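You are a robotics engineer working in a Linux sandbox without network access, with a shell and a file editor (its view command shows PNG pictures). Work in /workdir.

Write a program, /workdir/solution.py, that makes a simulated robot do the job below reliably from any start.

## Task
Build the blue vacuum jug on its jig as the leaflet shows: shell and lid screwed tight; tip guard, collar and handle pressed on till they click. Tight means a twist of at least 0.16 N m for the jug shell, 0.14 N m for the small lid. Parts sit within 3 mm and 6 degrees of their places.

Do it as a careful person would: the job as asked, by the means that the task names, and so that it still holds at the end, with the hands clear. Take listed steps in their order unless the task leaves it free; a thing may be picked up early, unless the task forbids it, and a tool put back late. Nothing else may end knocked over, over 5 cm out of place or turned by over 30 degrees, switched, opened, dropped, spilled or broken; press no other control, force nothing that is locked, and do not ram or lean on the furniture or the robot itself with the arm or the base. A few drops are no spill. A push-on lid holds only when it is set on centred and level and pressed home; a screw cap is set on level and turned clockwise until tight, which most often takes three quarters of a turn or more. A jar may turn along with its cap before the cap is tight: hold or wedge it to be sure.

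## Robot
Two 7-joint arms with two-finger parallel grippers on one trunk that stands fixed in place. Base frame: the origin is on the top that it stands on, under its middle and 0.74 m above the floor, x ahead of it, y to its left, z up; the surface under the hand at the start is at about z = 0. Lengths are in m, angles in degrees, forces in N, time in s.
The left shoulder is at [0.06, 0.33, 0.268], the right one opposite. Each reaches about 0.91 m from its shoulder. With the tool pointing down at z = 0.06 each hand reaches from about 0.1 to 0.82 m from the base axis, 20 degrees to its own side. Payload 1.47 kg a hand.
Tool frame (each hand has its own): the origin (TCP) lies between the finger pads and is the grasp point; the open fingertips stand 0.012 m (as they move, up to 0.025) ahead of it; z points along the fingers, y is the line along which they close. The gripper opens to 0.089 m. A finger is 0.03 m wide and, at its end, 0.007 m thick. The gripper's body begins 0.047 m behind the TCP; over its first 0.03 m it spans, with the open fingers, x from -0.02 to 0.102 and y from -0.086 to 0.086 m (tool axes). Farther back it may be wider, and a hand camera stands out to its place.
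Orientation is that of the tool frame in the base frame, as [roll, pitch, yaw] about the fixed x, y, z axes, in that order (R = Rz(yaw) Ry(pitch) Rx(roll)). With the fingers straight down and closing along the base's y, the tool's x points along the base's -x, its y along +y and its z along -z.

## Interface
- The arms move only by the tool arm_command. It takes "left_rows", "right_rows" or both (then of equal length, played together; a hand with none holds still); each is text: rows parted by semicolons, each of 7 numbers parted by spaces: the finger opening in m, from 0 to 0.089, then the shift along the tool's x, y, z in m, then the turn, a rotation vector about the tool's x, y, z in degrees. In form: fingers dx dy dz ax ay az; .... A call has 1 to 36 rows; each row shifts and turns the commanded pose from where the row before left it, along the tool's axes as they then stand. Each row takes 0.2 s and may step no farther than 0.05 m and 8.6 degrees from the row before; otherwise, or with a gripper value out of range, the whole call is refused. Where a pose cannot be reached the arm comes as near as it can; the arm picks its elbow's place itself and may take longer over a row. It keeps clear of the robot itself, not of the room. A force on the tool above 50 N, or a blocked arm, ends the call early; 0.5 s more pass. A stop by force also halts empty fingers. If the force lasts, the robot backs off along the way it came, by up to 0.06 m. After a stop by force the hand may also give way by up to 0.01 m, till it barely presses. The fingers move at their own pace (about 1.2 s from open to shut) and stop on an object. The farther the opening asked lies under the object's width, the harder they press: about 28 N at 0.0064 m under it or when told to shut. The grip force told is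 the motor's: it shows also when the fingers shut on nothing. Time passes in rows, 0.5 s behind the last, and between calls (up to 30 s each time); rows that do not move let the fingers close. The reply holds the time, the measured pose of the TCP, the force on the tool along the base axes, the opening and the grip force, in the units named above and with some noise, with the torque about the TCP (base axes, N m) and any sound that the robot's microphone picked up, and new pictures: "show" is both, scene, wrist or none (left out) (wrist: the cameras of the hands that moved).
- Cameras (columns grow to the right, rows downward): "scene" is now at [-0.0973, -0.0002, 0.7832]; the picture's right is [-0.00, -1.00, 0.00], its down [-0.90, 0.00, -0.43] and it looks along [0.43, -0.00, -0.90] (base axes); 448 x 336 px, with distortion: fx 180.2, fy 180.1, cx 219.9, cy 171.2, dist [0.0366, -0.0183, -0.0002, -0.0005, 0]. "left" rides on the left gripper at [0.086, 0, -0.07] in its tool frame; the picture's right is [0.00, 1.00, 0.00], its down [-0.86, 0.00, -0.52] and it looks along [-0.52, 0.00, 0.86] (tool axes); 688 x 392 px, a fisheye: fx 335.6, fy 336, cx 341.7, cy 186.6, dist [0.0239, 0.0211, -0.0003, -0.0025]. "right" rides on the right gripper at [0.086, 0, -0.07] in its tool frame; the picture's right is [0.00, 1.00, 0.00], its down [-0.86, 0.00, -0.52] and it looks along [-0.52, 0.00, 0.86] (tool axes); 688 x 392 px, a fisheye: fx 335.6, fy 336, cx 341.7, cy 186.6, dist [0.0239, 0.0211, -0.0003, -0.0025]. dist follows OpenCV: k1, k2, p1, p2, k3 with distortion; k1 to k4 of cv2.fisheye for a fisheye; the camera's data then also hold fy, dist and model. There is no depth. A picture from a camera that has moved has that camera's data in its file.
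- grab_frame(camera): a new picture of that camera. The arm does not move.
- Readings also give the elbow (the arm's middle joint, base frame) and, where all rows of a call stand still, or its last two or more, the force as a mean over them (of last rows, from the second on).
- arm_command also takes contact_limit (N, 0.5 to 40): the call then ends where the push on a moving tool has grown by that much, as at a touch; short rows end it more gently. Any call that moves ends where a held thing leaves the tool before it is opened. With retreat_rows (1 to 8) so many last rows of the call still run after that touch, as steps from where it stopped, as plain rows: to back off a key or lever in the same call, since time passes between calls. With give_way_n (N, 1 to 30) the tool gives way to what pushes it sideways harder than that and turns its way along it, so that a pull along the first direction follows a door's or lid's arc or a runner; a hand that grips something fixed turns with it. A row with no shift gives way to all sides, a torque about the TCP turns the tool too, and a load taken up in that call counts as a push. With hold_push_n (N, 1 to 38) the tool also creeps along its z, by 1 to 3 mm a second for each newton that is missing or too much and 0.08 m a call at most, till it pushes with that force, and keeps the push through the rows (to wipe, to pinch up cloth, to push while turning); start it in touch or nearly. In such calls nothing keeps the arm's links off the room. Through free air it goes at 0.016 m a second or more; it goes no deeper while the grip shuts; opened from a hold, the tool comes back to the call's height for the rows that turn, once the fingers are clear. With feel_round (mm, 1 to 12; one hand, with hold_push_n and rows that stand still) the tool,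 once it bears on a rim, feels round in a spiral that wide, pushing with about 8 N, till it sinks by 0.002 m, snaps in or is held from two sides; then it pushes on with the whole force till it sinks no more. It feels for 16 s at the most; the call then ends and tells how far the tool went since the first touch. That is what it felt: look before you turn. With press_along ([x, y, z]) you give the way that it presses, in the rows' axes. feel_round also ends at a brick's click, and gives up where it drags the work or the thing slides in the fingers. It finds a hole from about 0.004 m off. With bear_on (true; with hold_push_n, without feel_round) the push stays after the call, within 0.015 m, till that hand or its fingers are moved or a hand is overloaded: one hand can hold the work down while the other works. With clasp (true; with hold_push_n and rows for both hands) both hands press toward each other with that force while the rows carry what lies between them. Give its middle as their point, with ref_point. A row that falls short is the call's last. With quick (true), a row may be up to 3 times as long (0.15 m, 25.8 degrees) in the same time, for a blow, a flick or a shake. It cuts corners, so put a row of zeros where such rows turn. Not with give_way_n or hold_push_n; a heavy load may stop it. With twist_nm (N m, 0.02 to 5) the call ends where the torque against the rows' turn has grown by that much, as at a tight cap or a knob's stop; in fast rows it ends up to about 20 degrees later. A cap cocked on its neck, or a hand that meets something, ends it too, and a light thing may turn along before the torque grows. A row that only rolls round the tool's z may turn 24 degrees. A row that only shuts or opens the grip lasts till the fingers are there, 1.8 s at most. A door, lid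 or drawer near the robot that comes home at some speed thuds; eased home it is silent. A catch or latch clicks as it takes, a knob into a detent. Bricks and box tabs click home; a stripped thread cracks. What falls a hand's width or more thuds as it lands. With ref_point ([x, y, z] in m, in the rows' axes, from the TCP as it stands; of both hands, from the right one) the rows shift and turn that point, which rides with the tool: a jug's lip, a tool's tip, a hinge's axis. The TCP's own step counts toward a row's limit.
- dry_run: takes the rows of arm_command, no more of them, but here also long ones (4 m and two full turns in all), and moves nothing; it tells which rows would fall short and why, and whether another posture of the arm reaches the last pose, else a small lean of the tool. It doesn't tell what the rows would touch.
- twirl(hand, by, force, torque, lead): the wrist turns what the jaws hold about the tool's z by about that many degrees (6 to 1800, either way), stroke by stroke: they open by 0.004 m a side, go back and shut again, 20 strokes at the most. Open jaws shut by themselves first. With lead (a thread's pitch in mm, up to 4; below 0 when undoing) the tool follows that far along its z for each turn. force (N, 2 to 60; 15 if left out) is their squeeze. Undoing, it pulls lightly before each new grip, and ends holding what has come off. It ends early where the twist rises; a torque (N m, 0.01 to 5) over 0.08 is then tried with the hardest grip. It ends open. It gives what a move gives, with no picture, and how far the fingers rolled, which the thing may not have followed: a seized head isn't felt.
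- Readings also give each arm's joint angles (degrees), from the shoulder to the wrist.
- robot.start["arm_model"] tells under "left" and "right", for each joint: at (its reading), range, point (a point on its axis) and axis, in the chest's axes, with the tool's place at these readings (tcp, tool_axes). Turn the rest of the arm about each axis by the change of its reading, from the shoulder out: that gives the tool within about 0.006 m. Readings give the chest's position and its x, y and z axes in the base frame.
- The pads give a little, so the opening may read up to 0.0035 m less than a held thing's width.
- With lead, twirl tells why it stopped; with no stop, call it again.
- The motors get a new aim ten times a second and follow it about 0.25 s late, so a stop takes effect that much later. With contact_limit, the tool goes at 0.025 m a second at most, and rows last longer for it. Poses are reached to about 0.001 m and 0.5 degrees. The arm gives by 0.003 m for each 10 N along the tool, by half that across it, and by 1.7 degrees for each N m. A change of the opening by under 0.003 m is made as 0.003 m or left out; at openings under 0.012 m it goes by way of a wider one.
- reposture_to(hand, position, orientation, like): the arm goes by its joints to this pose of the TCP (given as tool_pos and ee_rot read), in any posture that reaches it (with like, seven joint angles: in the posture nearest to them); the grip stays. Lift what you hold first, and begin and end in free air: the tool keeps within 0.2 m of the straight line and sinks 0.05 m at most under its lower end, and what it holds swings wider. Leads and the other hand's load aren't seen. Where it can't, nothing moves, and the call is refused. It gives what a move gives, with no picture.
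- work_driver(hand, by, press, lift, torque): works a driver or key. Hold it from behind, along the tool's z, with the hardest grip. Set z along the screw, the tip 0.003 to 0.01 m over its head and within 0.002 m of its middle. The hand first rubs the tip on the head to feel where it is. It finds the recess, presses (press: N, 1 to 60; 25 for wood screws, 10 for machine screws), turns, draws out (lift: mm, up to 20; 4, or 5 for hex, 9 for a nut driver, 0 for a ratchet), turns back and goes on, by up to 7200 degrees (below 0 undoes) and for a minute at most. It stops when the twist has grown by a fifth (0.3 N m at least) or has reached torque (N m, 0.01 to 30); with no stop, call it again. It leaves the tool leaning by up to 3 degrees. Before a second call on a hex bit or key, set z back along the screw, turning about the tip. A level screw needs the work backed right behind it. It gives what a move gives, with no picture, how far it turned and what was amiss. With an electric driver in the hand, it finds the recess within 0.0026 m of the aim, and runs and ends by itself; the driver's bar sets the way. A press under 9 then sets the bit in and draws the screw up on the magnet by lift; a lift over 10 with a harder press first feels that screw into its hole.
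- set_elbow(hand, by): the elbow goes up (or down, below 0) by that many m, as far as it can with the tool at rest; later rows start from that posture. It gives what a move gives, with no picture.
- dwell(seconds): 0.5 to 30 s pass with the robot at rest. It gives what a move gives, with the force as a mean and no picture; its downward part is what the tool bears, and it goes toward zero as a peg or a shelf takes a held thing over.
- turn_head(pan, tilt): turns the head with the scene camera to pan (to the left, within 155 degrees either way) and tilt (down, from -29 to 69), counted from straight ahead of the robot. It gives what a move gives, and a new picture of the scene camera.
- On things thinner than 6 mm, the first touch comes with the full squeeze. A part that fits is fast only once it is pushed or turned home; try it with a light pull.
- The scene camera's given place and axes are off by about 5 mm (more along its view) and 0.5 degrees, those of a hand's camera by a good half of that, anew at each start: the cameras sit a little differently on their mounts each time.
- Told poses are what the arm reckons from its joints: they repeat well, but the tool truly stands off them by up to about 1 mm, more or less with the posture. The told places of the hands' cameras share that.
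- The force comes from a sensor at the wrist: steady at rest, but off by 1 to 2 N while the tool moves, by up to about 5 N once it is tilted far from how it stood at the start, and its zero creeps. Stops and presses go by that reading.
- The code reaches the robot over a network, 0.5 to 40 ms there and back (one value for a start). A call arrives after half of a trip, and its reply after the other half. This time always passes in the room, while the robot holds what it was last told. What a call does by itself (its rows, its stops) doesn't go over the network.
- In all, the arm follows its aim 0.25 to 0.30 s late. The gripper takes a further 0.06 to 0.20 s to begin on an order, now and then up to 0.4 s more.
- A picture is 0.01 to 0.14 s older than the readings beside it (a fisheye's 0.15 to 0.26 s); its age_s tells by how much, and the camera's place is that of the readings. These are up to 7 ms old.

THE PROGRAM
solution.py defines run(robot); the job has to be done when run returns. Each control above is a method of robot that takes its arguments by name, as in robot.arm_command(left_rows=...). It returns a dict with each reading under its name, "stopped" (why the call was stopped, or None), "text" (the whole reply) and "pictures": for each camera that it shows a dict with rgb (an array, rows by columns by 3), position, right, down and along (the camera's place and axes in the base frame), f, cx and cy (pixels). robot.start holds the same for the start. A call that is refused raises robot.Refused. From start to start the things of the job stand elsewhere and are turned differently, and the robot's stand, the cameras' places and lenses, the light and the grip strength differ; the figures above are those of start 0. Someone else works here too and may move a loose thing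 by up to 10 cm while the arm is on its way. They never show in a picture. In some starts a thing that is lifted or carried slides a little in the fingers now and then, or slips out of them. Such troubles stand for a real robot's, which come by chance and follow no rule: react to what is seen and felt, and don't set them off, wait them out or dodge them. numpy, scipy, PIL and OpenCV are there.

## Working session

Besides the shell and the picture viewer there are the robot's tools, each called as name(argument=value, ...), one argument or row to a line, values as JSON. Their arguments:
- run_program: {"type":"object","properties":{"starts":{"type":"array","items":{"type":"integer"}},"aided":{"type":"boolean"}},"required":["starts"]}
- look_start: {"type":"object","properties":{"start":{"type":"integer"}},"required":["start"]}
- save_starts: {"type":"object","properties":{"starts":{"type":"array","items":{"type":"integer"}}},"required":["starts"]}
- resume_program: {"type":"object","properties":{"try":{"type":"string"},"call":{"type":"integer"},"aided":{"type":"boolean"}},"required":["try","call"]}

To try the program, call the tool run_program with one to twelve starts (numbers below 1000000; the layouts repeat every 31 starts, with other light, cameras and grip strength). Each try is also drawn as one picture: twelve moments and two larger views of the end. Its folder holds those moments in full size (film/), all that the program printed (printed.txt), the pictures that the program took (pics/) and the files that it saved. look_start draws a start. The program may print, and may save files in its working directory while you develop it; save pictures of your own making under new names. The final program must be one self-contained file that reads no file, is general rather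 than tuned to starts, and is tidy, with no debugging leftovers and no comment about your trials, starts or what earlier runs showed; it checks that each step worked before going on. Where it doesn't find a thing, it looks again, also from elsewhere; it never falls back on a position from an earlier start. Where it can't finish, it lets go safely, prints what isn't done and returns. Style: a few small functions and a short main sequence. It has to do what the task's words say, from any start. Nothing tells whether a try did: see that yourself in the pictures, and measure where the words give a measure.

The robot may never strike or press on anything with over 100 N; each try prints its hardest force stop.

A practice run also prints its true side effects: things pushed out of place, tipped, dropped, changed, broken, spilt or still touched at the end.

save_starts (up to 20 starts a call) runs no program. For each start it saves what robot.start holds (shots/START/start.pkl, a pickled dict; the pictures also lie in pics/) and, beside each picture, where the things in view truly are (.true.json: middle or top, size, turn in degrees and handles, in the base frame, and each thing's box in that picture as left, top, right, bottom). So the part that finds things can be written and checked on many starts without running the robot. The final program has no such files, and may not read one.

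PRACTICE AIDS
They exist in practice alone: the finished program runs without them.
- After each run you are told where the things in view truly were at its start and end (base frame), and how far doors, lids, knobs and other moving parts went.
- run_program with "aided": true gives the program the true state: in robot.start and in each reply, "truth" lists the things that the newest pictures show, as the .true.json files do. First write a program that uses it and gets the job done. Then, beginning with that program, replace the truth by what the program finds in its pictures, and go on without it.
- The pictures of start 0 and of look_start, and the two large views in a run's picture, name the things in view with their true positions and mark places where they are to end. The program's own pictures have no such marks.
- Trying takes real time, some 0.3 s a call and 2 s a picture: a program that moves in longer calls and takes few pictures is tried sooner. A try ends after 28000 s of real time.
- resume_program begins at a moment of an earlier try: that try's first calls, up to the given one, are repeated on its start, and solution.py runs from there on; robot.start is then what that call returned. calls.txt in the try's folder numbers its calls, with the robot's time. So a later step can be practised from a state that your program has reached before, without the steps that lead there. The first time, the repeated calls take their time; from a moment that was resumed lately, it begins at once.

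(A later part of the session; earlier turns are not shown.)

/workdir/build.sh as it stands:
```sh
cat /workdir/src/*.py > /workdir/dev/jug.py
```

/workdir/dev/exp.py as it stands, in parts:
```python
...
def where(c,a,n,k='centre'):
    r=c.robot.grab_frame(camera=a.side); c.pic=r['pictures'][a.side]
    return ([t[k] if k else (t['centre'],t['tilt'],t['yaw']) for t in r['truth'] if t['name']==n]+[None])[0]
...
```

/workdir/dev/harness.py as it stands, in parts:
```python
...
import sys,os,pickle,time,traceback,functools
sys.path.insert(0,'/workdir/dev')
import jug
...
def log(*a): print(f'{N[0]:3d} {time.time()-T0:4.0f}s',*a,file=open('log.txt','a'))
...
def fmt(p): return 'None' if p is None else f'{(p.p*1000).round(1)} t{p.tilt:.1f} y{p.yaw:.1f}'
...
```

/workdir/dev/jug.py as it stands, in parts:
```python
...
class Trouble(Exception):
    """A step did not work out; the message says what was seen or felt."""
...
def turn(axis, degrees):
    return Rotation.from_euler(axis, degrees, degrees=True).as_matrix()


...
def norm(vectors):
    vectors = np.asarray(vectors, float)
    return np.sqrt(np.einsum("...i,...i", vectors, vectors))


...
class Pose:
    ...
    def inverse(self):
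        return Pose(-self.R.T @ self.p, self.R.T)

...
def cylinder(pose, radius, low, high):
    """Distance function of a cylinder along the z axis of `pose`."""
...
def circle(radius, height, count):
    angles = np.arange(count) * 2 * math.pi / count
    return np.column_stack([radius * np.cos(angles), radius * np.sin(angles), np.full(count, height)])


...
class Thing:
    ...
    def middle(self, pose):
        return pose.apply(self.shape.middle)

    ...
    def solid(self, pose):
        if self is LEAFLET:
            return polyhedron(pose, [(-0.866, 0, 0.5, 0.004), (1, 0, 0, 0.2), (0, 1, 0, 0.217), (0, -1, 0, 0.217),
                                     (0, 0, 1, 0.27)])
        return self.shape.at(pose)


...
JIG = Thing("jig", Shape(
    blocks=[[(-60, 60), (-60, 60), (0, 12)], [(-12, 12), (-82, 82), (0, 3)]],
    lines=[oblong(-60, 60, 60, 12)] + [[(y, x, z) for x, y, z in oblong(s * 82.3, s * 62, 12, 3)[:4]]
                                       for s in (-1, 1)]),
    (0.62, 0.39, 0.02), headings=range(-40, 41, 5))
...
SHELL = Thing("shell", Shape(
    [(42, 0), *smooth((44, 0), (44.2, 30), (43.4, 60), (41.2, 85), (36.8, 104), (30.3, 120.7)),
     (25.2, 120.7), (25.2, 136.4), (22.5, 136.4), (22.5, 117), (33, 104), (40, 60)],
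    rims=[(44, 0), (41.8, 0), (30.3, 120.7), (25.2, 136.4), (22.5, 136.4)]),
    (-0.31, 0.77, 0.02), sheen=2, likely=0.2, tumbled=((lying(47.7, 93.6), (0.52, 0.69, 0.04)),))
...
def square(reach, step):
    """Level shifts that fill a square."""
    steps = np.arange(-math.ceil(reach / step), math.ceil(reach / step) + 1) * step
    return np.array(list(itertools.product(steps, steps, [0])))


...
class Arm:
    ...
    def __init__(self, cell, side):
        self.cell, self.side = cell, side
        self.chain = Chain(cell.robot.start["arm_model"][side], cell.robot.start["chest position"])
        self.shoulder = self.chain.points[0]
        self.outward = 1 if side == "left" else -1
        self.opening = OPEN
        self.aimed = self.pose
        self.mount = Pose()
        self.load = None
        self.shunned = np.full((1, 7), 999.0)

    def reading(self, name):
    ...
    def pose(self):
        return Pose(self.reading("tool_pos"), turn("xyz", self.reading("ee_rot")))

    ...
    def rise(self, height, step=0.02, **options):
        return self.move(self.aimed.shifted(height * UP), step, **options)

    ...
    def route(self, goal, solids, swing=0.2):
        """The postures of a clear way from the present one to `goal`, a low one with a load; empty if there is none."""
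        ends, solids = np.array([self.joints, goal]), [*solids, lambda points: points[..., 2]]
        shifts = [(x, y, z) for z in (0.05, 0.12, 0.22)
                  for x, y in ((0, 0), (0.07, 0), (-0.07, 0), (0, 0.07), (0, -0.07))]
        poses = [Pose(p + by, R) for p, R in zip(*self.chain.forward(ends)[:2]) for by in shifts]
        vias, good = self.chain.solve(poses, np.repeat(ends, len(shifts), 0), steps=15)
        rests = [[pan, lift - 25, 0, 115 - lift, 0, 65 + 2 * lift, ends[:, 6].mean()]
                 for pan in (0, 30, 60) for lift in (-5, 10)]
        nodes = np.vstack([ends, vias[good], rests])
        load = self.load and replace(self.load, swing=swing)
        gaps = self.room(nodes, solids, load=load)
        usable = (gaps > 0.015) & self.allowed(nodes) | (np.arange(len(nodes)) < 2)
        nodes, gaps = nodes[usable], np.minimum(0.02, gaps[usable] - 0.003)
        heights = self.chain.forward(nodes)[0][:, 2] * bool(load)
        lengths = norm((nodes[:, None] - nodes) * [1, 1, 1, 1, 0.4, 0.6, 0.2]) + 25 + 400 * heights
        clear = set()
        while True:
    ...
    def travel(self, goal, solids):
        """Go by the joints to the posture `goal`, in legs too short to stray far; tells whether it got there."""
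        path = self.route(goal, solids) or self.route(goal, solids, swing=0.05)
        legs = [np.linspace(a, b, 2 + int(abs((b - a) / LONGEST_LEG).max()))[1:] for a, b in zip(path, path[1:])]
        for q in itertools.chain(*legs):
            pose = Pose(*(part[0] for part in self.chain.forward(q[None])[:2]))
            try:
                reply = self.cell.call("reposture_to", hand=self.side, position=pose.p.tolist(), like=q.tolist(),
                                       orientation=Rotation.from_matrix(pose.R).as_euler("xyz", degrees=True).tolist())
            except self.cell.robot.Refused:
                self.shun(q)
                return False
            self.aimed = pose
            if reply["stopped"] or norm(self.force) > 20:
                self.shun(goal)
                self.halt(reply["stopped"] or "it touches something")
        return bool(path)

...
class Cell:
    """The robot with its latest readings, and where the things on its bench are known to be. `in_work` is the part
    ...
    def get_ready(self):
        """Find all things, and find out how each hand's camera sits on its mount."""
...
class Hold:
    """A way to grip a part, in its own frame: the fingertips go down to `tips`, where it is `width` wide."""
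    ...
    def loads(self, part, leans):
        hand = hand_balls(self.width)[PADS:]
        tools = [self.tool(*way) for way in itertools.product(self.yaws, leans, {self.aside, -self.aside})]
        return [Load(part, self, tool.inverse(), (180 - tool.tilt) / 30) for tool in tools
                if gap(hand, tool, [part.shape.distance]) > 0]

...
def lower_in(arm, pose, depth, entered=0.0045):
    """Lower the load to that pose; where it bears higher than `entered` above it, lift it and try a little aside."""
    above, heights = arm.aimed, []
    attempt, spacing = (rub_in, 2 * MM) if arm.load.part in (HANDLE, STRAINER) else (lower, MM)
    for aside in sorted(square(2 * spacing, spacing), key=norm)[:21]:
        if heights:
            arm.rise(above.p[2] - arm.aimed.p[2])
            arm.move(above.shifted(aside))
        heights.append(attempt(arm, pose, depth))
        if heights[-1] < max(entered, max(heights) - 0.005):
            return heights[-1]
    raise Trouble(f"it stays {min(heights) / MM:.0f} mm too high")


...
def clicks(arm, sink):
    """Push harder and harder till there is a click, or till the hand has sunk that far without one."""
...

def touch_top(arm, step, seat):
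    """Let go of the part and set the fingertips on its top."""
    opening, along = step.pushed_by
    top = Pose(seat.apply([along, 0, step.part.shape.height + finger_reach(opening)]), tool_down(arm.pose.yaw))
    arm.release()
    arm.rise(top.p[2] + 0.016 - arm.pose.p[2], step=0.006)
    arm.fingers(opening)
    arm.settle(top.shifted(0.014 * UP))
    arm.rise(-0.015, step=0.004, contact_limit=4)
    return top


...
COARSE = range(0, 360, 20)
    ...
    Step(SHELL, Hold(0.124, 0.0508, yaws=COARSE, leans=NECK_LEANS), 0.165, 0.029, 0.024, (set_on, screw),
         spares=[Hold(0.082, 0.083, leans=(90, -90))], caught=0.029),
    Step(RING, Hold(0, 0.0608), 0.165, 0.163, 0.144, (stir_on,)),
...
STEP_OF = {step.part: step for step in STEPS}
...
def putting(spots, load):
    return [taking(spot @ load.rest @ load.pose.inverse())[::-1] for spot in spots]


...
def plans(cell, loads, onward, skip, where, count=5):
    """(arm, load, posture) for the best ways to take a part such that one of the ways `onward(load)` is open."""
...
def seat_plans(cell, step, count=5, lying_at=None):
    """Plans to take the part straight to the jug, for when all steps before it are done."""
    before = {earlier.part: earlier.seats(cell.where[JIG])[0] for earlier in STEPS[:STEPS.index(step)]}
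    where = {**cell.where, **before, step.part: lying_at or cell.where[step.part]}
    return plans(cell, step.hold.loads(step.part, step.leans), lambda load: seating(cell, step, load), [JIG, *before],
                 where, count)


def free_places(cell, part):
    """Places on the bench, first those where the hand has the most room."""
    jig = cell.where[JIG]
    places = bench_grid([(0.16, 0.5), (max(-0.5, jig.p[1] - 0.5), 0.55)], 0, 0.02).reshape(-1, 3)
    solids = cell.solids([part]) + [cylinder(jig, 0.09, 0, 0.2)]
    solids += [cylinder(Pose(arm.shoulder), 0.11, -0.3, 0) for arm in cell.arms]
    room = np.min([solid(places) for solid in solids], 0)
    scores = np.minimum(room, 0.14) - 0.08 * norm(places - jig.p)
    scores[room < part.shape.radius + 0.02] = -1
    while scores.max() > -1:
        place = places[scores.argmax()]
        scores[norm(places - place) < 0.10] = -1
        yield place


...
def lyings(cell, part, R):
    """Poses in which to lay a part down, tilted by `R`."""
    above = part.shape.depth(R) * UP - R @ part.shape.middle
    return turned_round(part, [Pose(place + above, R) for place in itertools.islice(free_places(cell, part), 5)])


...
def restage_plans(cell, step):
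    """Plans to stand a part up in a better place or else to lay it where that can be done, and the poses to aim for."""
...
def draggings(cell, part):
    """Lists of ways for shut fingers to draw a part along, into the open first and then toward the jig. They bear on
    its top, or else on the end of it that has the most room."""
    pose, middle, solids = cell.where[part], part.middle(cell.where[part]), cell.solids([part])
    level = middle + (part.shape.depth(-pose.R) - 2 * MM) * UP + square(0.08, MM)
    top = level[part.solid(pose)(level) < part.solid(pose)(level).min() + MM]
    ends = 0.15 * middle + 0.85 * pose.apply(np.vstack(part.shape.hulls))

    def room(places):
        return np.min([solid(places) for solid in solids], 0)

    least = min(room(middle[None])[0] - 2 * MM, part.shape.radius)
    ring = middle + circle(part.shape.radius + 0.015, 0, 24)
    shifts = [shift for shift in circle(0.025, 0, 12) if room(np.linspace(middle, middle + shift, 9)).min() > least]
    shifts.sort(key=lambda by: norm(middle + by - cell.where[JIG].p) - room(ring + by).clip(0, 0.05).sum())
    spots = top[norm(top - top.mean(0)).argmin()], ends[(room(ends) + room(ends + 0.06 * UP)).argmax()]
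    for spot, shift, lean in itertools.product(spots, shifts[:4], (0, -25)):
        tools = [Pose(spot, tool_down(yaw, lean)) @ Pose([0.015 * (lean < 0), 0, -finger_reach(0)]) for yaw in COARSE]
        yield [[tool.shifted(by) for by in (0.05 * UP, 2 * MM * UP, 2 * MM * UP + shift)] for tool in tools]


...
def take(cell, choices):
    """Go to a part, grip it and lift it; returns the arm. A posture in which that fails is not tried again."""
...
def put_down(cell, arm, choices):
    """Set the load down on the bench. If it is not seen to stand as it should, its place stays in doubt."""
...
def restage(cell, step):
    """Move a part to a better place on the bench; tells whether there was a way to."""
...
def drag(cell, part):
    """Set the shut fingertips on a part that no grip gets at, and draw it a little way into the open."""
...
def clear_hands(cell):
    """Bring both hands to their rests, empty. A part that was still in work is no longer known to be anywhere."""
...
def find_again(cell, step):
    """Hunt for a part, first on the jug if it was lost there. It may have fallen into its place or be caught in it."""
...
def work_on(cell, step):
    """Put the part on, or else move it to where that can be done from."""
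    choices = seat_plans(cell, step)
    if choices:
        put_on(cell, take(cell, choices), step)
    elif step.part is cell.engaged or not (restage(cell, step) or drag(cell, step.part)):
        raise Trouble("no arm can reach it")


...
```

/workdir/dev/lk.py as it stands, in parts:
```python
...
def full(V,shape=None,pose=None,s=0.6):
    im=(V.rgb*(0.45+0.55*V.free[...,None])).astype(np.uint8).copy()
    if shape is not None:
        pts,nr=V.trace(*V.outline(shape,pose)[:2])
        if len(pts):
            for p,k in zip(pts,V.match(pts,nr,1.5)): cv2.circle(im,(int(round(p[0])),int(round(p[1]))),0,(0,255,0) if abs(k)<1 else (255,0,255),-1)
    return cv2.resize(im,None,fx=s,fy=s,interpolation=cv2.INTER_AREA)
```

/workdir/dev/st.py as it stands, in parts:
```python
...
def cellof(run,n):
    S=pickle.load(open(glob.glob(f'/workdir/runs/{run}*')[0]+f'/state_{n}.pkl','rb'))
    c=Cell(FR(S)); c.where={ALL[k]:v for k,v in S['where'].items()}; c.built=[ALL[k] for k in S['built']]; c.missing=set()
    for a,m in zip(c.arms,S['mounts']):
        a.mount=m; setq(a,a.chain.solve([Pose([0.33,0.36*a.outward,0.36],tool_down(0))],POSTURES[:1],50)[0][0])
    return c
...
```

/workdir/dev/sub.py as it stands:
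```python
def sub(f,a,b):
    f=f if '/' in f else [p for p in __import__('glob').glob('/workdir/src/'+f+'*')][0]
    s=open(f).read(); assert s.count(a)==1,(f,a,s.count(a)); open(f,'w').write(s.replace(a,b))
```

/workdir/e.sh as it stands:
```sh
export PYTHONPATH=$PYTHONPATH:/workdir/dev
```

View /workdir/m1.png

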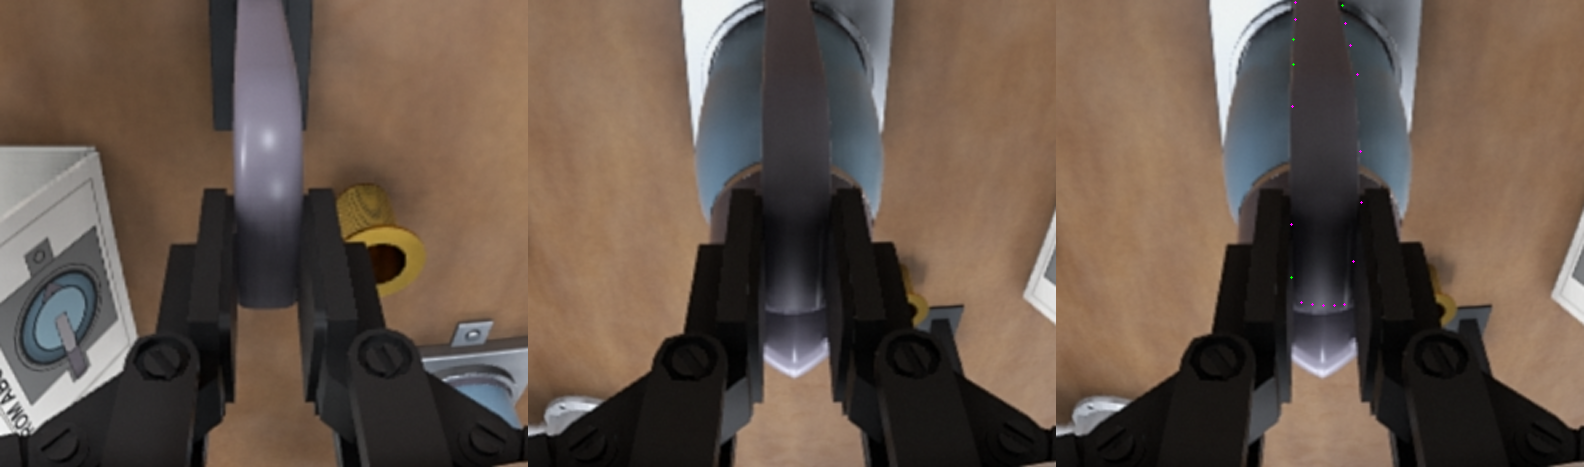

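```bash
cd /workdir; . ./e.sh; for d in runs/06[9]* runs/07[0-7]* runs/082*; do [ -f $d/log.txt ] && grep -v '^ *[0-9]* *[0-9]*s    \. ' $d/log.txt | sed -n '/STEP handle/,/STEP strainer/p' | awk -v r=${d#runs/} '/refit handle/{ if(s) print s; $2="";$3="";$4=""; s=r $0 " :"} / lower /{if(s && length(s)<190) s=s" "$4} END{if(s) print s}' ; done | sed 's/_start/ /; s/  */ /g; s/truth//' | cut -c1-190
```

```text
069 300450 [0.26, 0.52, 0.65] moved [ 0.8 0.1 -1. ] [-0. 0.9 0. ] | err [-0.1 0.7 1.7]  t0 y-90.0 : 10.6 11.3 11.6 9.6 11.6 11.7 9.7 11.6 10.4 11.7 12.1 9.8 11.6 11.8 11.5 12.0 9.8
069 300540 [0.74, 0.74, 1.0] moved [-2.2 -0. 0.9] [ 0. -2.3 -0. ] | err [-0.8 -0.9 -0.4]  t2 y90.0 : -0.1
069 300568 [0.39, 0.65, 0.7] moved [-0.2 0.2 -0.2] [-0. -0. 0.] | err [-0.4 -0.9 0.8]  t0 y-90.0 : 9.5 9.8 10.0 1.0
069 301555 [0.29, 0.5, 0.67] moved [-0.8 -0.1 -1.3] [ 0. -0.8 -0. ] | err [ 0.4 -0.3 1. ]  t0 y-90.0 : 2.0
069 302483 [0.22, 0.48, 0.65] moved [-0.2 -0.1 -2.1] [ 0. -0.2 -0. ] | err [0.3 0.2 1.7]  t0 y-90.0 : 10.6 11.7 11.6 2.4
069 303486 [0.61, 0.61, 0.7] moved [-0. 0. -0.] [-0. -0. -0.] | err [ 0.3 -0.1 -0.3]  t0 y-90.0 : 0.2
069 304458 [0.22, 0.3, 0.48] moved [-4.1 -0.1 10.2] [ 0. -4.4 -0. ] | err [-0.3 1.1 -8.6]  t4 y-90.0 : 0.7
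069 305495 [0.42, 0.46, 0.5] moved [-0. 0. 0.] [-0. 0. 0.] | err [-0.4 0.8 -1.3]  t0 y-90.0 : -0.7
069 306411 [0.48, 0.7, 0.74] moved [-0. -0.4 -0.1] [ 0. -0. -0.] | err [-0.3 -0.6 0.2]  t0 y-90.0 : 0.6
069 307418 [0.5, 0.64, 0.74] moved [ 0.1 -0.1 -0.6] [ 0. 0. -0.] | err [-0.6 0.6 0.4]  t1 y-90.0 : 8.8 0.8
069 308486 [0.52, 0.7, 0.61] moved [-0.1 0.2 -0.2] [ 0. -0. 0.] | err [ 0.7 -0.5 -0.3]  t0 y-90.0 : 0.4
069 309526 [0.39, 0.61, 0.65] moved [-0.2 0.1 -0.6] [ 0. -0. 0.] | err [-0.3 0. 0.1]  t0 y-90.0 : 0.9
069 310501 [0.61, 0.74, 0.78] moved [ 0.1 -0.2 0.1] [-0. 0. -0.] | err [-0.2 -0.2 0.7]  t0 y-90.0 : 9.8 9.5 9.4 9.7 9.7 9.4 9.5 9.4 9.4 9.5 9.4 9.5 9.4 9.5 9.6 9.5 9.6 9.4 9.5 9.5
069 310589 [0.91, 0.91, 0.91] moved [-0. -0. 0.] [ 0. -0. -0.] | err [0.3 0.2 0.3]  t1 y90.0 : 0.3
069 310615 [0.65, 0.83, 0.83] moved [-0.1 0. -0.5] [-0. -0. 0.] | err [ 0.6 0.1 -0.3]  t1 y-90.0 : 9.4 9.4 9.6 9.6 9.4 9.4 9.1 9.4 9.4 9.3 9.3 9.4 9.1 9.2 9.4 9.4 9.3 9.3 9.3 9.1
069 310703 [0.96, 1.0, 1.0] moved [ 0. -0. 0.] [-0. 0. -0.] | err [-0.5 0. -0. ]  t1 y90.0 : 8.6 0.5
069 310733 [0.67, 0.75, 0.79] moved [0.1 0.2 0.1] [-0. 0. 0.] | err [-0.3 -0.4 -1. ]  t1 y-90.0 : 7.7 7.8 7.9 8.1 7.9 7.8 7.8 8.0 7.9 7.9 8.0 8.0 7.9 7.8 7.7 7.8 7.6 7.8 7.9 7.7
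069 310822 [0.96, 0.92, 0.92] moved [ 0. -0. 0.] [ 0. 0. -0.] | err [-0.3 0.7 -1.9]  t1 y90.0 : -0.9
069 310849 [0.83, 0.83, 0.83] moved [0. 0. 0.] [0. 0. 0.] | err [ 0.4 -0.4 -0.3]  t1 y-90.0 : 9.3 9.3 9.2 9.2 9.1 9.2 9.3 9.1 9.1 9.0 9.1 9.2 9.0 8.9 9.2 9.2 9.1 9.0 8.8 9.0 9.0
070 300450 [0.25, 0.38, 0.54] moved [ 1.1 -0.1 -2.2] [-0. 1.1 0. ] | err [-1.1 1.3 3.1]  t1 y-90.0 : 13.1
070 300460 [0.25, 0.33, 0.54] moved [-4. 0.1 1.9] [-0. -4.3 0. ] | err [-0.7 -1.4 0.6]  t3 y-90.0 : 10.6
070 300468 [0.25, 0.54, 0.71] moved [ 1.2 0.2 -1.1] [-0. 1.3 0. ] | err [0. 0.1 1.5]  t4 y-88.0 : 11.2
070 300476 [0.29, 0.5, 0.54] moved [-0. 0.3 -0.4] [-0. -0. 0.] | err [0.7 2. 1.5]  t5 y-87.0 : 11.1
070 300484 [0.25, 0.33, 0.46] moved [-3.9 0.1 1.1] [ 0. -4.2 0. ] | err [ 0.7 -1.2 1. ]  t5 y-86.0 : 9.1
070 300492 [0.54, 0.5, 0.67] moved [ 1.3 0. -0.5] [0. 1.4 0. ] | err [0.2 0.3 1.1]  t5 y-86.0 : 10.5
070 300500 [0.62, 0.58, 0.54] moved [0. 0. 0.] [0. 0. 0.] | err [0.7 0. 0.6]  t6 y-85.0 : 9.3
070 300508 [0.38, 0.5, 0.46] moved [-0. -0.3 -0.3] [ 0. -0. -0.] | err [-0.1 0.5 1.4]  t6 y-83.0 : 11.2
070 300516 [0.33, 0.42, 0.5] moved [ 0. 0. -0.6] [ 0. 0. -0.] | err [0.5 1.2 1.3]  t7 y-82.0 : 9.9
070 300524 [0.21, 0.21, 0.33] moved [0. 0. 0.] [0. 0. 0.] | err [0.3 3.3 1.1]  t10 y-81.0 : 8.1
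070 300532 [0.25, 0.25, 0.43] moved [-12.7 -0. -0.6] [ -0. -13.8 0. ] | err [ 1.3 -4.6 0.3]  t14 y-80.0 :
071 300451 [0.26, 0.39, 0.43] moved [-0.1 0.3 -0. ] [-0. -0. 0.] | err [-0. 0.1 0.7]  t1 y-90.0 : 9.1 9.6 11.2 0.4 0.6 0.6 9.8 1.3 7.9 5.5 0.6 2.0 2.0 2.1 1.6 -0.7 2.3
071 300535 [0.22, 0.17, 0.63] moved [-17.6 0.3 -1.8] [ -0. -18.4 0. ] | err [ 0.2 -2.1 -1.1]  t19 y-90.0 :
071 300543 [0.63, 0.85, 0.65] moved [ 0.1 -0.3 0.4] [ 0. 0. -0.] | err [-1.4 0.4 -2.3]  t0 y90.0 : 7.8 7.9 7.7 4.9 7.6 7.4 5.1 7.4 6.1 7.4 7.3 4.8 7.1 7.2 7.2 7.0 5.0 7.0 5.6 6.9
071 300632 [0.55, 0.58, 0.83] moved [-1.7 0.1 0.2] [-0. -2. 0.] | err [-1.1 0. -4. ]  t2 y90.0 : 5.0 4.9 6.0 4.8 5.5 5.0 5.1 6.2 4.7 6.2 6.2 6.0 5.9 5.2 4.8 5.7 5.6 5.0 5.6 5.5 5.6
071 300723 [0.39, 0.55, 0.89] moved [-2.1 0.1 -2.3] [-0. -2.4 0. ] | err [-0.6 0.4 -2.5]  t3 y90.0 : 7.5 7.0 7.5 7.0 7.5 7.4 7.1 7.5 7.6 7.5 7.5 7.0 7.8 7.8 7.6 7.2 6.8 7.6 7.6 7.9
071 300812 [0.53, 0.68, 0.89] moved [-1. -0.2 1.5] [ 0. -1.2 -0. ] | err [-0.8 -0. -4.3]  t1 y90.0 : 5.5 5.6 5.2 5.5 6.4 5.6 5.8 5.4 6.2 6.4 5.9 5.6 6.4 6.4 6.4 6.0 5.8 5.5 6.4 6.5
072 300451 [0.26, 0.39, 0.65] moved [ 2.1 0.2 -2.2] [-0. 2.2 0. ] | err [-0.7 2. 2.7]  t1 y-90.0 :
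072 300454 [0.26, 0.3, 0.57] moved [-2.1 0.2 1.1] [-0. -2.3 0. ] | err [-0.1 -0.6 1.6]  t2 y-90.0 : 11.2 1.7
072 300463 [0.35, 0.43, 0.52] moved [ 0. 0.1 -0.3] [-0. 0. 0.] | err [0. 0. 1.9]  t0 y-90.0 : 11.2 2.1
072 300472 [0.57, 0.61, 0.65] moved [ 0. -0. -0.] [-0. 0. 0.] | err [ 0.3 -0.7 1.7]  t0 y-90.0 : 2.4
072 300477 [0.65, 0.65, 0.61] moved [ 0. 0. -0.] [-0. -0. 0.] | err [-0.1 -0.2 1.3]  t0 y-90.0 : 9.9 2.2
072 300486 [0.52, 0.74, 0.74] moved [-0.1 0.3 0.5] [-0. -0. 0.] | err [ 0. -0.4 1.6]  t0 y-90.0 : 1.6
072 300490 [0.61, 0.7, 0.74] moved [-0.1 -0. -0. ] [ 0. -0. 0.] | err [ 0.2 -0.3 1.4]  t0 y-90.0 : 1.7
072 300496 [0.7, 0.74, 0.7] moved [0. 0. 0.] [ 0. -0. -0.] | err [0. 0.1 1.9]  t0 y-90.0 : 10.9 10.9
072 300505 [0.7, 0.7, 0.74] moved [0. 0. 0.] [-0. 0. -0.] | err [0.2 0.3 1.5]  t0 y-90.0 : 10.9 1.6
072 300514 [0.52, 0.61, 0.61] moved [-0. 0. 0.] [-0. -0. 0.] | err [ 0.2 -0.5 1.2]  t0 y-90.0 : 1.5
072 300519 [0.7, 0.7, 0.74] moved [0. 0. 0.] [-0. 0. 0.] | err [0.5 0.1 1.2]  t0 y-90.0 : 10.9 10.8
072 300528 [0.74, 0.7, 0.78] moved [ 0. -0. 0.] [-0. -0. -0.] | err [ 0.1 -0.7 1.6]  t0 y-90.0 : 10.9 10.9
072 300537 [0.74, 0.78, 0.78] moved [0. 0. 0.] [-0. 0. -0.] | err [ 0.6 -0.5 1. ]  t0 y-90.0 : 11.0 10.9
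072 300546 [0.57, 0.57, 0.61] moved [0. 0. 0.] [ 0. 0. -0.] | err [0.2 0.3 1.4]  t0 y-90.0 : 10.7 10.8
072 300556 [0.57, 0.65, 0.74] moved [-0.1 0.1 -0.1] [-0. -0. 0.] | err [0.7 0.2 1.7]  t0 y-90.0 : 10.6 1.5
072 300565 [0.52, 0.57, 0.7] moved [-0.6 -0.1 0.5] [ 0. -0.7 -0. ] | err [ 0.7 -0.5 1.2]  t0 y-90.0 : 1.1
072 300569 [0.57, 0.57, 0.7] moved [ 1.3 0.1 -0.7] [-0. 1.4 0. ] | err [0.7 0.2 1.9]  t0 y-90.0 : 10.7 1.4
072 300578 [0.52, 0.48, 0.74] moved [-1.2 -0. 0.7] [-0. -1.3 0. ] | err [ 0.3 -0.4 0.9]  t1 y-90.0 : 1.5
072 300582 [0.7, 0.74, 0.83] moved [-0.1 -0. -0.3] [ 0. -0. -0.] | err [ 1. -0.9 1.2]  t0 y-90.0 : 1.6
072 300587 [0.7, 0.65, 0.74] moved [ 0. 0. -0.] [-0. 0. -0.] | err [ 0.8 -0.6 1.2]  t0 y-90.0 : 10.9 11.0
072 300597 [0.61, 0.65, 0.7] moved [ 0. -0. -0.] [-0. 0. -0.] | err [ 0.7 -0.7 1.1]  t0 y-90.0 : 10.8 10.7
072 300606 [0.52, 0.57, 0.65] moved [-0.2 -0.1 -0.4] [ 0. -0. -0.] | err [ 0.5 -0.8 1.9]  t0 y-90.0 : 11.1 11.6
072 300615 [0.57, 0.7, 0.74] moved [ 0.1 -0.1 0.6] [ 0. 0. -0.] | err [ 0.2 -0.6 0.5]  t0 y-90.0 : 1.5
072 300620 [0.57, 0.7, 0.74] moved [-0.1 0.1 -0.1] [-0. -0. -0.] | err [ 0. -0.8 0.9]  t0 y-90.0 : 1.6
072 300626 [0.7, 0.7, 0.7] moved [ 0. 0. -0.] [-0. -0. -0.] | err [ 0.5 -0.9 1.4]  t1 y-90.0 : 1.7
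073 225470 [0.35, 0.61, 0.65] moved [ 0.2 -0. 0.4] [-0. 0. 0.] | err [ 0. -0.3 -0.6]  t0 y-90.0 : 9.3 0.3
073 300459 [0.3, 0.57, 0.57] moved [-0.2 0.2 -0.5] [-0. -0. 0.] | err [ 0.3 -0.2 0.8]  t1 y-90.0 : 10.4 1.2
073 310509 [0.52, 0.74, 0.65] moved [ 0.1 -0.3 -0. ] [ 0. 0. -0.] | err [-0.3 0. 0.2]  t0 y-90.0 : 0.2
073 311624 [0.43, 0.57, 0.61] moved [-0.1 -0.4 0.3] [ 0. -0. -0.] | err [-0.5 0.1 0.3]  t1 y-90.0 : 0.0
073 312552 [0.26, 0.65, 0.61] moved [-0.2 0.1 -0.7] [ 0. -0. 0.] | err [-0.4 -1.2 0.1]  t0 y-90.0 : 0.7
073 313519 [0.57, 0.74, 0.78] moved [-0.1 -0.1 -0.5] [ 0. -0. -0.] | err [-0.2 -0.3 0.4]  t0 y-90.0 : 0.6
073 314453 [0.41, 0.59, 0.68] moved [ 0. -0.2 -0.4] [ 0. 0. -0.] | err [-0. -0.3 0. ]  t1 y-90.0 : 0.7
073 315500 [0.42, 0.54, 0.75] moved [ 1. -0.1 -1.7] [ 0. 1.1 -0. ] | err [0.1 0.5 1.2]  t0 y-90.0 : 1.3
073 316445 [0.22, 0.39, 0.43] moved [-0. -0.4 -0.1] [ 0. -0. -0.] | err [-0.5 1.9 0.8]  t2 y-90.0 : 0.4
073 317466 [0.42, 0.62, 0.62] moved [-0.1 -0.3 0.2] [ 0. -0. -0.] | err [ 0. 0.3 -0.9]  t1 y-90.0 : 8.2 -0.2
073 318573 [0.3, 0.61, 0.57] moved [-0.2 -0.3 -0.6] [ 0. -0. -0.] | err [-0.4 -0.6 0.3]  t0 y-90.0 : 1.0
073 319647 [0.35, 0.61, 0.7] moved [-0.2 0.2 -0.7] [ 0. -0. 0.] | err [-0.6 1.2 0.3]  t1 y-90.0 : 0.8
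077 320572 [0.44, 0.44, 0.59] moved [0. 0.2 4.4] [ -0. -14.5 0. ] | err [-1.5 0.8 -3.4]  t2 y89.0 :
077 320575 [0.33, 0.42, 0.47] moved [ 0. -0.1 0.3] [-0. 0. 0.] | err [-0.4 0.9 -3.2]  t17 y89.0 : 7.4 -2.9
077 320692 [0.4, 1.0, 1.0] moved [ 0. -0.3 0.5] [ 0. -0. -0.] | err [-1.4 -3.7 5.7]  t90 y76.0 : 5.9 5.7 5.4 5.2 5.0 5.6 5.8 5.7 5.7 5.4 5.6 6.1 5.9 6.0 6.0 6.1 5.9 5.7 5.8 5.8 5.7
077 320843 [0.53, 0.67, 0.67] moved [-0. -0.2 -0.2] [-0. 0. -0.] | err [-3.9 -3.2 -0.8]  t98 y-138.0 : 2.1
077 320864 [0.8, 1.0, 1.0] moved [-0. -0.2 -0.2] [-0. 0. 0.] | err [-0.7 -4. 0.5]  t90 y21.0 : 0.2
077 320890 [0.58, 0.78, 0.78] moved [0.1 0.2 0.5] [-0. 0. 0.] | err [-4.1 -1. -9.5]  t3 y89.0 : 8.8 8.8 9.0 9.3 8.9 8.5 8.7 8.7 8.7 8.7 8.7 8.7 8.8 8.7 9.4 9.4 9.7 9.5 9.4 9.4 8.9
077 3201024 [0.29, 0.24, 0.65] moved [ 1.9 -0. 4.7] [-0. -7.1 0. ] | err [-2. 1. -5.4]  t1 y88.0 : 4.0 4.2
077 321480 [0.78, 0.83, 0.87] moved [0. 0. 0.] [-0. 0. 0.] | err [0. 0.1 0.5]  t0 y-90.0 : 0.5
077 322532 [0.65, 0.7, 0.74] moved [ 0. 0. -0.] [0. 0. 0.] | err [ 0.2 0. -1.4]  t0 y-90.0 : -0.7
077 323506 [0.78, 0.91, 0.91] moved [-0.1 -0.1 -0.1] [-0. -0. -0.] | err [0.2 0.3 0.3]  t0 y-90.0 : 0.5
077 324545 [0.35, 0.35, 0.61] moved [-3.3 0.2 3.2] [-0. -3.6 0. ] | err [-0. -0.5 0.2]  t4 y-90.0 : 0.8
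077 325440 [0.52, 0.61, 0.57] moved [-0. 0. 0.] [0. 0. 0.] | err [-1.8 -0.7 -0.3]  t0 y-90.0 : 0.4
077 326468 [0.42, 0.79, 0.67] moved [0.1 0.3 0.7] [-0. 0. 0.] | err [ 0.6 -0.4 -0.6]  t0 y-90.0 : -0.3
077 327482 [0.35, 0.52, 0.57] moved [ 0.1 -0.3 0.1] [ 0. 0. -0.] | err [-0.1 0.1 -0.3]  t0 y-90.0 : 0.4
077 328572 [0.17, 0.22, 0.48] moved [-3. 0. 3.] [ 0. -3.1 0. ] | err [-0.2 0.9 2. ]  t5 y-90.0 : 9.4 1.3
077 330418 [0.22, 0.65, 0.7] moved [-0.2 -0. -1. ] [-0. -0. 0.] | err [0.4 0.7 1. ]  t1 y-90.0 : 10.4 10.0 10.6 10.5 11.8 11.7 1.0
077 331451 [0.48, 0.7, 0.83] moved [ 2. 0. -1.8] [-0. 2.2 0. ] | err [0.2 1.7 1.6]  t1 y-90.0 : 1.3
082 332554 [0.64, 0.64, 0.44] moved [ 0. 0. -0.] [ 0. 0. -0.] | err [ 0.3 1.3 -0.2]  t0 y-90.0 : 10.8 0.4
082 333597 [0.32, 0.4, 0.68] moved [-2.9 -0. 0.3] [ 0. -3. -0.] | err [-0.1 1.6 3.7]  t5 y-90.0 : 3.8 3.8
082 334619 [0.36, 0.62, 0.83] moved [-0.8 -0.2 -1.1] [ 0. -0.8 -0. ] | err [-0.3 0.1 0.4]  t1 y-90.0 : 12.0 10.9 10.9 10.9 10.9 12.4 12.3 1.6
082 335427 [0.4, 0.36, 0.52] moved [ 2.9 0.1 -1.2] [-0. 3. 0.] | err [-0.5 2.6 0.6]  t1 y-90.0 : 0.1
082 336717 [0.74, 0.85, 0.81] moved [ 0. 0. -0.] [0. 0. 0.] | err [-0.5 -2.4 -1.3]  t2 y-90.0 : 9.8 9.8 0.3
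082 338423 [0.73, 0.69, 0.69] moved [0. 0. 0.] [0. 0. 0.] | err [-0.3 -0.5 0.4]  t0 y-90.0 : 0.4
082 339508 [0.31, 0.62, 0.69] moved [-0.2 -0.1 -0.8] [ 0. -0. 0.] | err [-0.3 0.6 0.8]  t0 y-90.0 : 10.3 10.3 1.0
082 340510 [0.52, 0.84, 0.72] moved [-0.1 0.2 -0.5] [-0. -0. 0.] | err [0.3 0.4 0.2]  t0 y-90.0 : 0.8
082 342513 [0.16, 0.24, 0.52] moved [-6.4 -0.1 -0.4] [ 0. -6.7 -0. ] | err [ 0.8 -5.3 0.1]  t1 y-90.0 : 5.2 5.1 6.0 5.4 13.8 11.1 4.6 4.6 12.0 11.5 11.8 11.9 13.8 13.7 11.2 11.2
082 343496 [0.36, 0.72, 0.72] moved [-0.2 0.2 -0.5] [-0. -0. 0.] | err [0.3 0.3 0.2]  t0 y-90.0 : 0.8
```

```bash
cd /workdir; . ./e.sh; cat > /tmp/ed.py <<'EOF'
from sub import sub
sub('4','''        self.shunned = np.full((1, 7), 999.0)
''','''        self.shunned, self.trail = np.full((1, 7), 999.0), []
''')
sub('4','''        """The postures of a clear way from the present one to `goal`, a low one with a load; empty if there is none."""''',
'''        """The postures of a clear way from the present one to `goal`, a low one with a load; empty if there is none.
        The postures that the arm has lately come through are among those tried."""''')
sub('4','''nodes = np.vstack([ends, vias[good], rests])''','''nodes = np.vstack([ends, vias[good], rests, *self.trail[-12:]])''')
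sub('4','''        legs = [np.linspace(a, b''','''        self.trail += path[:-1]
        legs = [np.linspace(a, b''')
sub('6','''    for aside in sorted(square(2 * spacing, spacing), key=norm)[:21]:
''','''    asides = sorted(square(2 * spacing, spacing), key=norm)
    for aside in asides[:5] + asides[:21]:
''')
sub('6','''    touch_top(arm, step, seat)
    if not clicks(arm, 0.005):
''','''    if not clicks(arm, touch_top(arm, step, seat) + 0.005):
''')
sub('6','''    """Let go of the part and set the fingertips on its top."""''','''    """Let go of the part and set the fingertips on its top; returns how far that stands too high."""''')
sub('6','''    arm.rise(-0.015, step=0.004, contact_limit=4)
    return top
''','''    arm.rise(-0.015, step=0.004, contact_limit=4)
    return max(0, arm.pose.p[2] - top.p[2])
''')
sub('6','''         spares=[Hold(0.082, 0.083, leans=(90, -90))], caught=0.029),''','''         spares=[Hold(0.082, 0.083, leans=(90, -90)),
                 Hold(-0.004, 0.005, squeeze=0.005, aside=0.0415, yaws=COARSE, leans=(135, -135, 150, -150))],
         caught=0.029),''')
sub('6','''def free_places(cell, part):''','''def crowding(cell, part):
    """A function that tells how much room places on the bench leave a part, and the hand that is to come for it."""
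    solids = cell.solids([part]) + [cylinder(Pose(arm.shoulder), 0.11, -0.3, 0) for arm in cell.arms]
    return lambda places: np.min([solid(places) for solid in solids], 0)


def free_places(cell, part):''')
sub('6','''    solids = cell.solids([part]) + [cylinder(jig, 0.09, 0, 0.2)]
    solids += [cylinder(Pose(arm.shoulder), 0.11, -0.3, 0) for arm in cell.arms]
    room = np.min([solid(places) for solid in solids], 0)
''','''    room = np.minimum(crowding(cell, part)(places), norm(places - jig.p) - 0.09)
''')
sub('6','''    pose, middle, solids = cell.where[part], part.middle(cell.where[part]), cell.solids([part])
''','''    pose, middle, room = cell.where[part], part.middle(cell.where[part]), crowding(cell, part)
''')
sub('6','''
    def room(places):
        return np.min([solid(places) for solid in solids], 0)

    least = min(''','''    least = min(''')
sub('6','''    shifts = [shift for shift in circle(0.025, 0, 12) if room(np.linspace(middle, middle + shift, 9)).min() > least]
    shifts.sort(key=lambda by: norm(middle + by - cell.where[JIG].p) - room(ring + by).clip(0, 0.05).sum())
''','''    shifts = circle(max(0.025, part.shape.radius), 0, 12)
    shifts = [shift for shift in shifts if room(np.linspace(middle, middle + shift, 9)).min() > least]
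    shifts.sort(key=lambda by: norm(middle + by - cell.where[JIG].p) - room(ring + by).clip(max=0.05).sum())
''')
EOF
python /tmp/ed.py; sh build.sh; awk 'length>120' dev/jug.py; cat > dev/t43.py <<'EOF'
from st import *
import time
step=STEP_OF[SHELL]
for run,n,p in (('082_start337',374,Pose([.3874,.3354,.1364],turn('y',180))),('082_start341',266,Pose([.228,.4159,.047],turn('z',163.7)@turn('y',93.5)))):
    c=cellof(run,n); c.where[SHELL]=p; print(SHELL.middle(p))
    t=time.time(); ch,spots=restage_plans(c,step); print(len(ch),time.time()-t)
    for a,l,q in ch: print(a.side,l.hold.width,round(l.pose.tilt),round((p@l.pose.inverse()).tilt),q.round())
    print([((w[0][1].p*1000).round(),((w[0][2].p-w[0][1].p)*1000).round()) for w in list(draggings(c,SHELL))[:8:2]])
EOF
python dev/t43.py
cat > dev/x22.py <<'EOF'
"""stand the shell upside down by its rim, then recover it"""
import sys; sys.path.insert(0,'/workdir/dev')
import harness
from harness import *
import jug
def run(robot):
    cell=Cell(robot); step=STEP_OF[SHELL]
    try:
        cell.get_ready(); rim=step.spares[1]
        spots=lyings(cell,SHELL,turn('y',180))
        ch=plans(cell,rim.loads(SHELL,rim.leans),lambda l:putting(spots,l),[],cell.where)
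        print('plans',len(ch))
        jug.put_down(cell,jug.take(cell,ch),[spots]); cell.in_work=SHELL
        for attempt in range(6):
            try:
                clear_hands(cell)
                if SHELL in cell.missing: jug.find_again(cell,step)
                print('shell',fmt(cell.where[SHELL]))
                if seat_plans(cell,step): print('READY'); break
                elif not (jug.restage(cell,step) or jug.drag(cell,SHELL)): raise Trouble('no arm can reach it')
            except Trouble as e: log('PRINT',e); print(e)
    except Exception as e: log(traceback.format_exc()); print('EXC',repr(e)[:200])
    log('END')
EOF
printf "import sys; sys.path.insert(0,'/workdir/dev')\nimport x22\ndef run(robot): x22.run(robot)\n" > solution.py
```

```text
[0.3874 0.3354 0.0682]
5 2.7122292518615723
left 0.005 45 135 [-13.  20.   0. 100.   5. 104.   6.]
left 0.005 45 135 [ 12.  20.   0. 101.  -6. 104.  -7.]
left 0.005 45 135 [  4.  23.   0.  96.   3. 106.   3.]
left 0.005 45 135 [ -5.  23.   0.  96.  11. 104.  14.]
left 0.005 45 135 [ -5.  23.   0.  96.  -3. 106.  -4.]
[(array([348., 319., 161.]), array([-38., -22.,   0.])), (array([348., 319., 161.]), array([-22., -38.,   0.])), (array([348., 319., 161.]), array([ 38., -22.,   0.])), (array([348., 319., 161.]), array([-44.,   0.,   0.]))]
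[0.1627 0.435  0.0428]
5 2.470371961593628
left 0.005 45 138 [  2.  -3.   0. 146. -10.  78.  -9.]
left 0.005 45 135 [  1.  -3.   0. 146. -25.  78.   8.]
left 0.005 45 138 [-11.   2.   0. 141. -18.  76. -16.]
left 0.005 45 135 [ -9.   2.   0. 140.  -4.  84. -32.]
left 0.005 45 126 [ 13.  -0.   0. 147. -30.  82.  32.]
[(array([212., 421., 115.]), array([44.,  0.,  0.])), (array([212., 421., 115.]), array([38., 22.,  0.])), (array([212., 421., 115.]), array([ 38., -22.,   0.])), (array([212., 421., 115.]), array([22., 38.,  0.]))]
```

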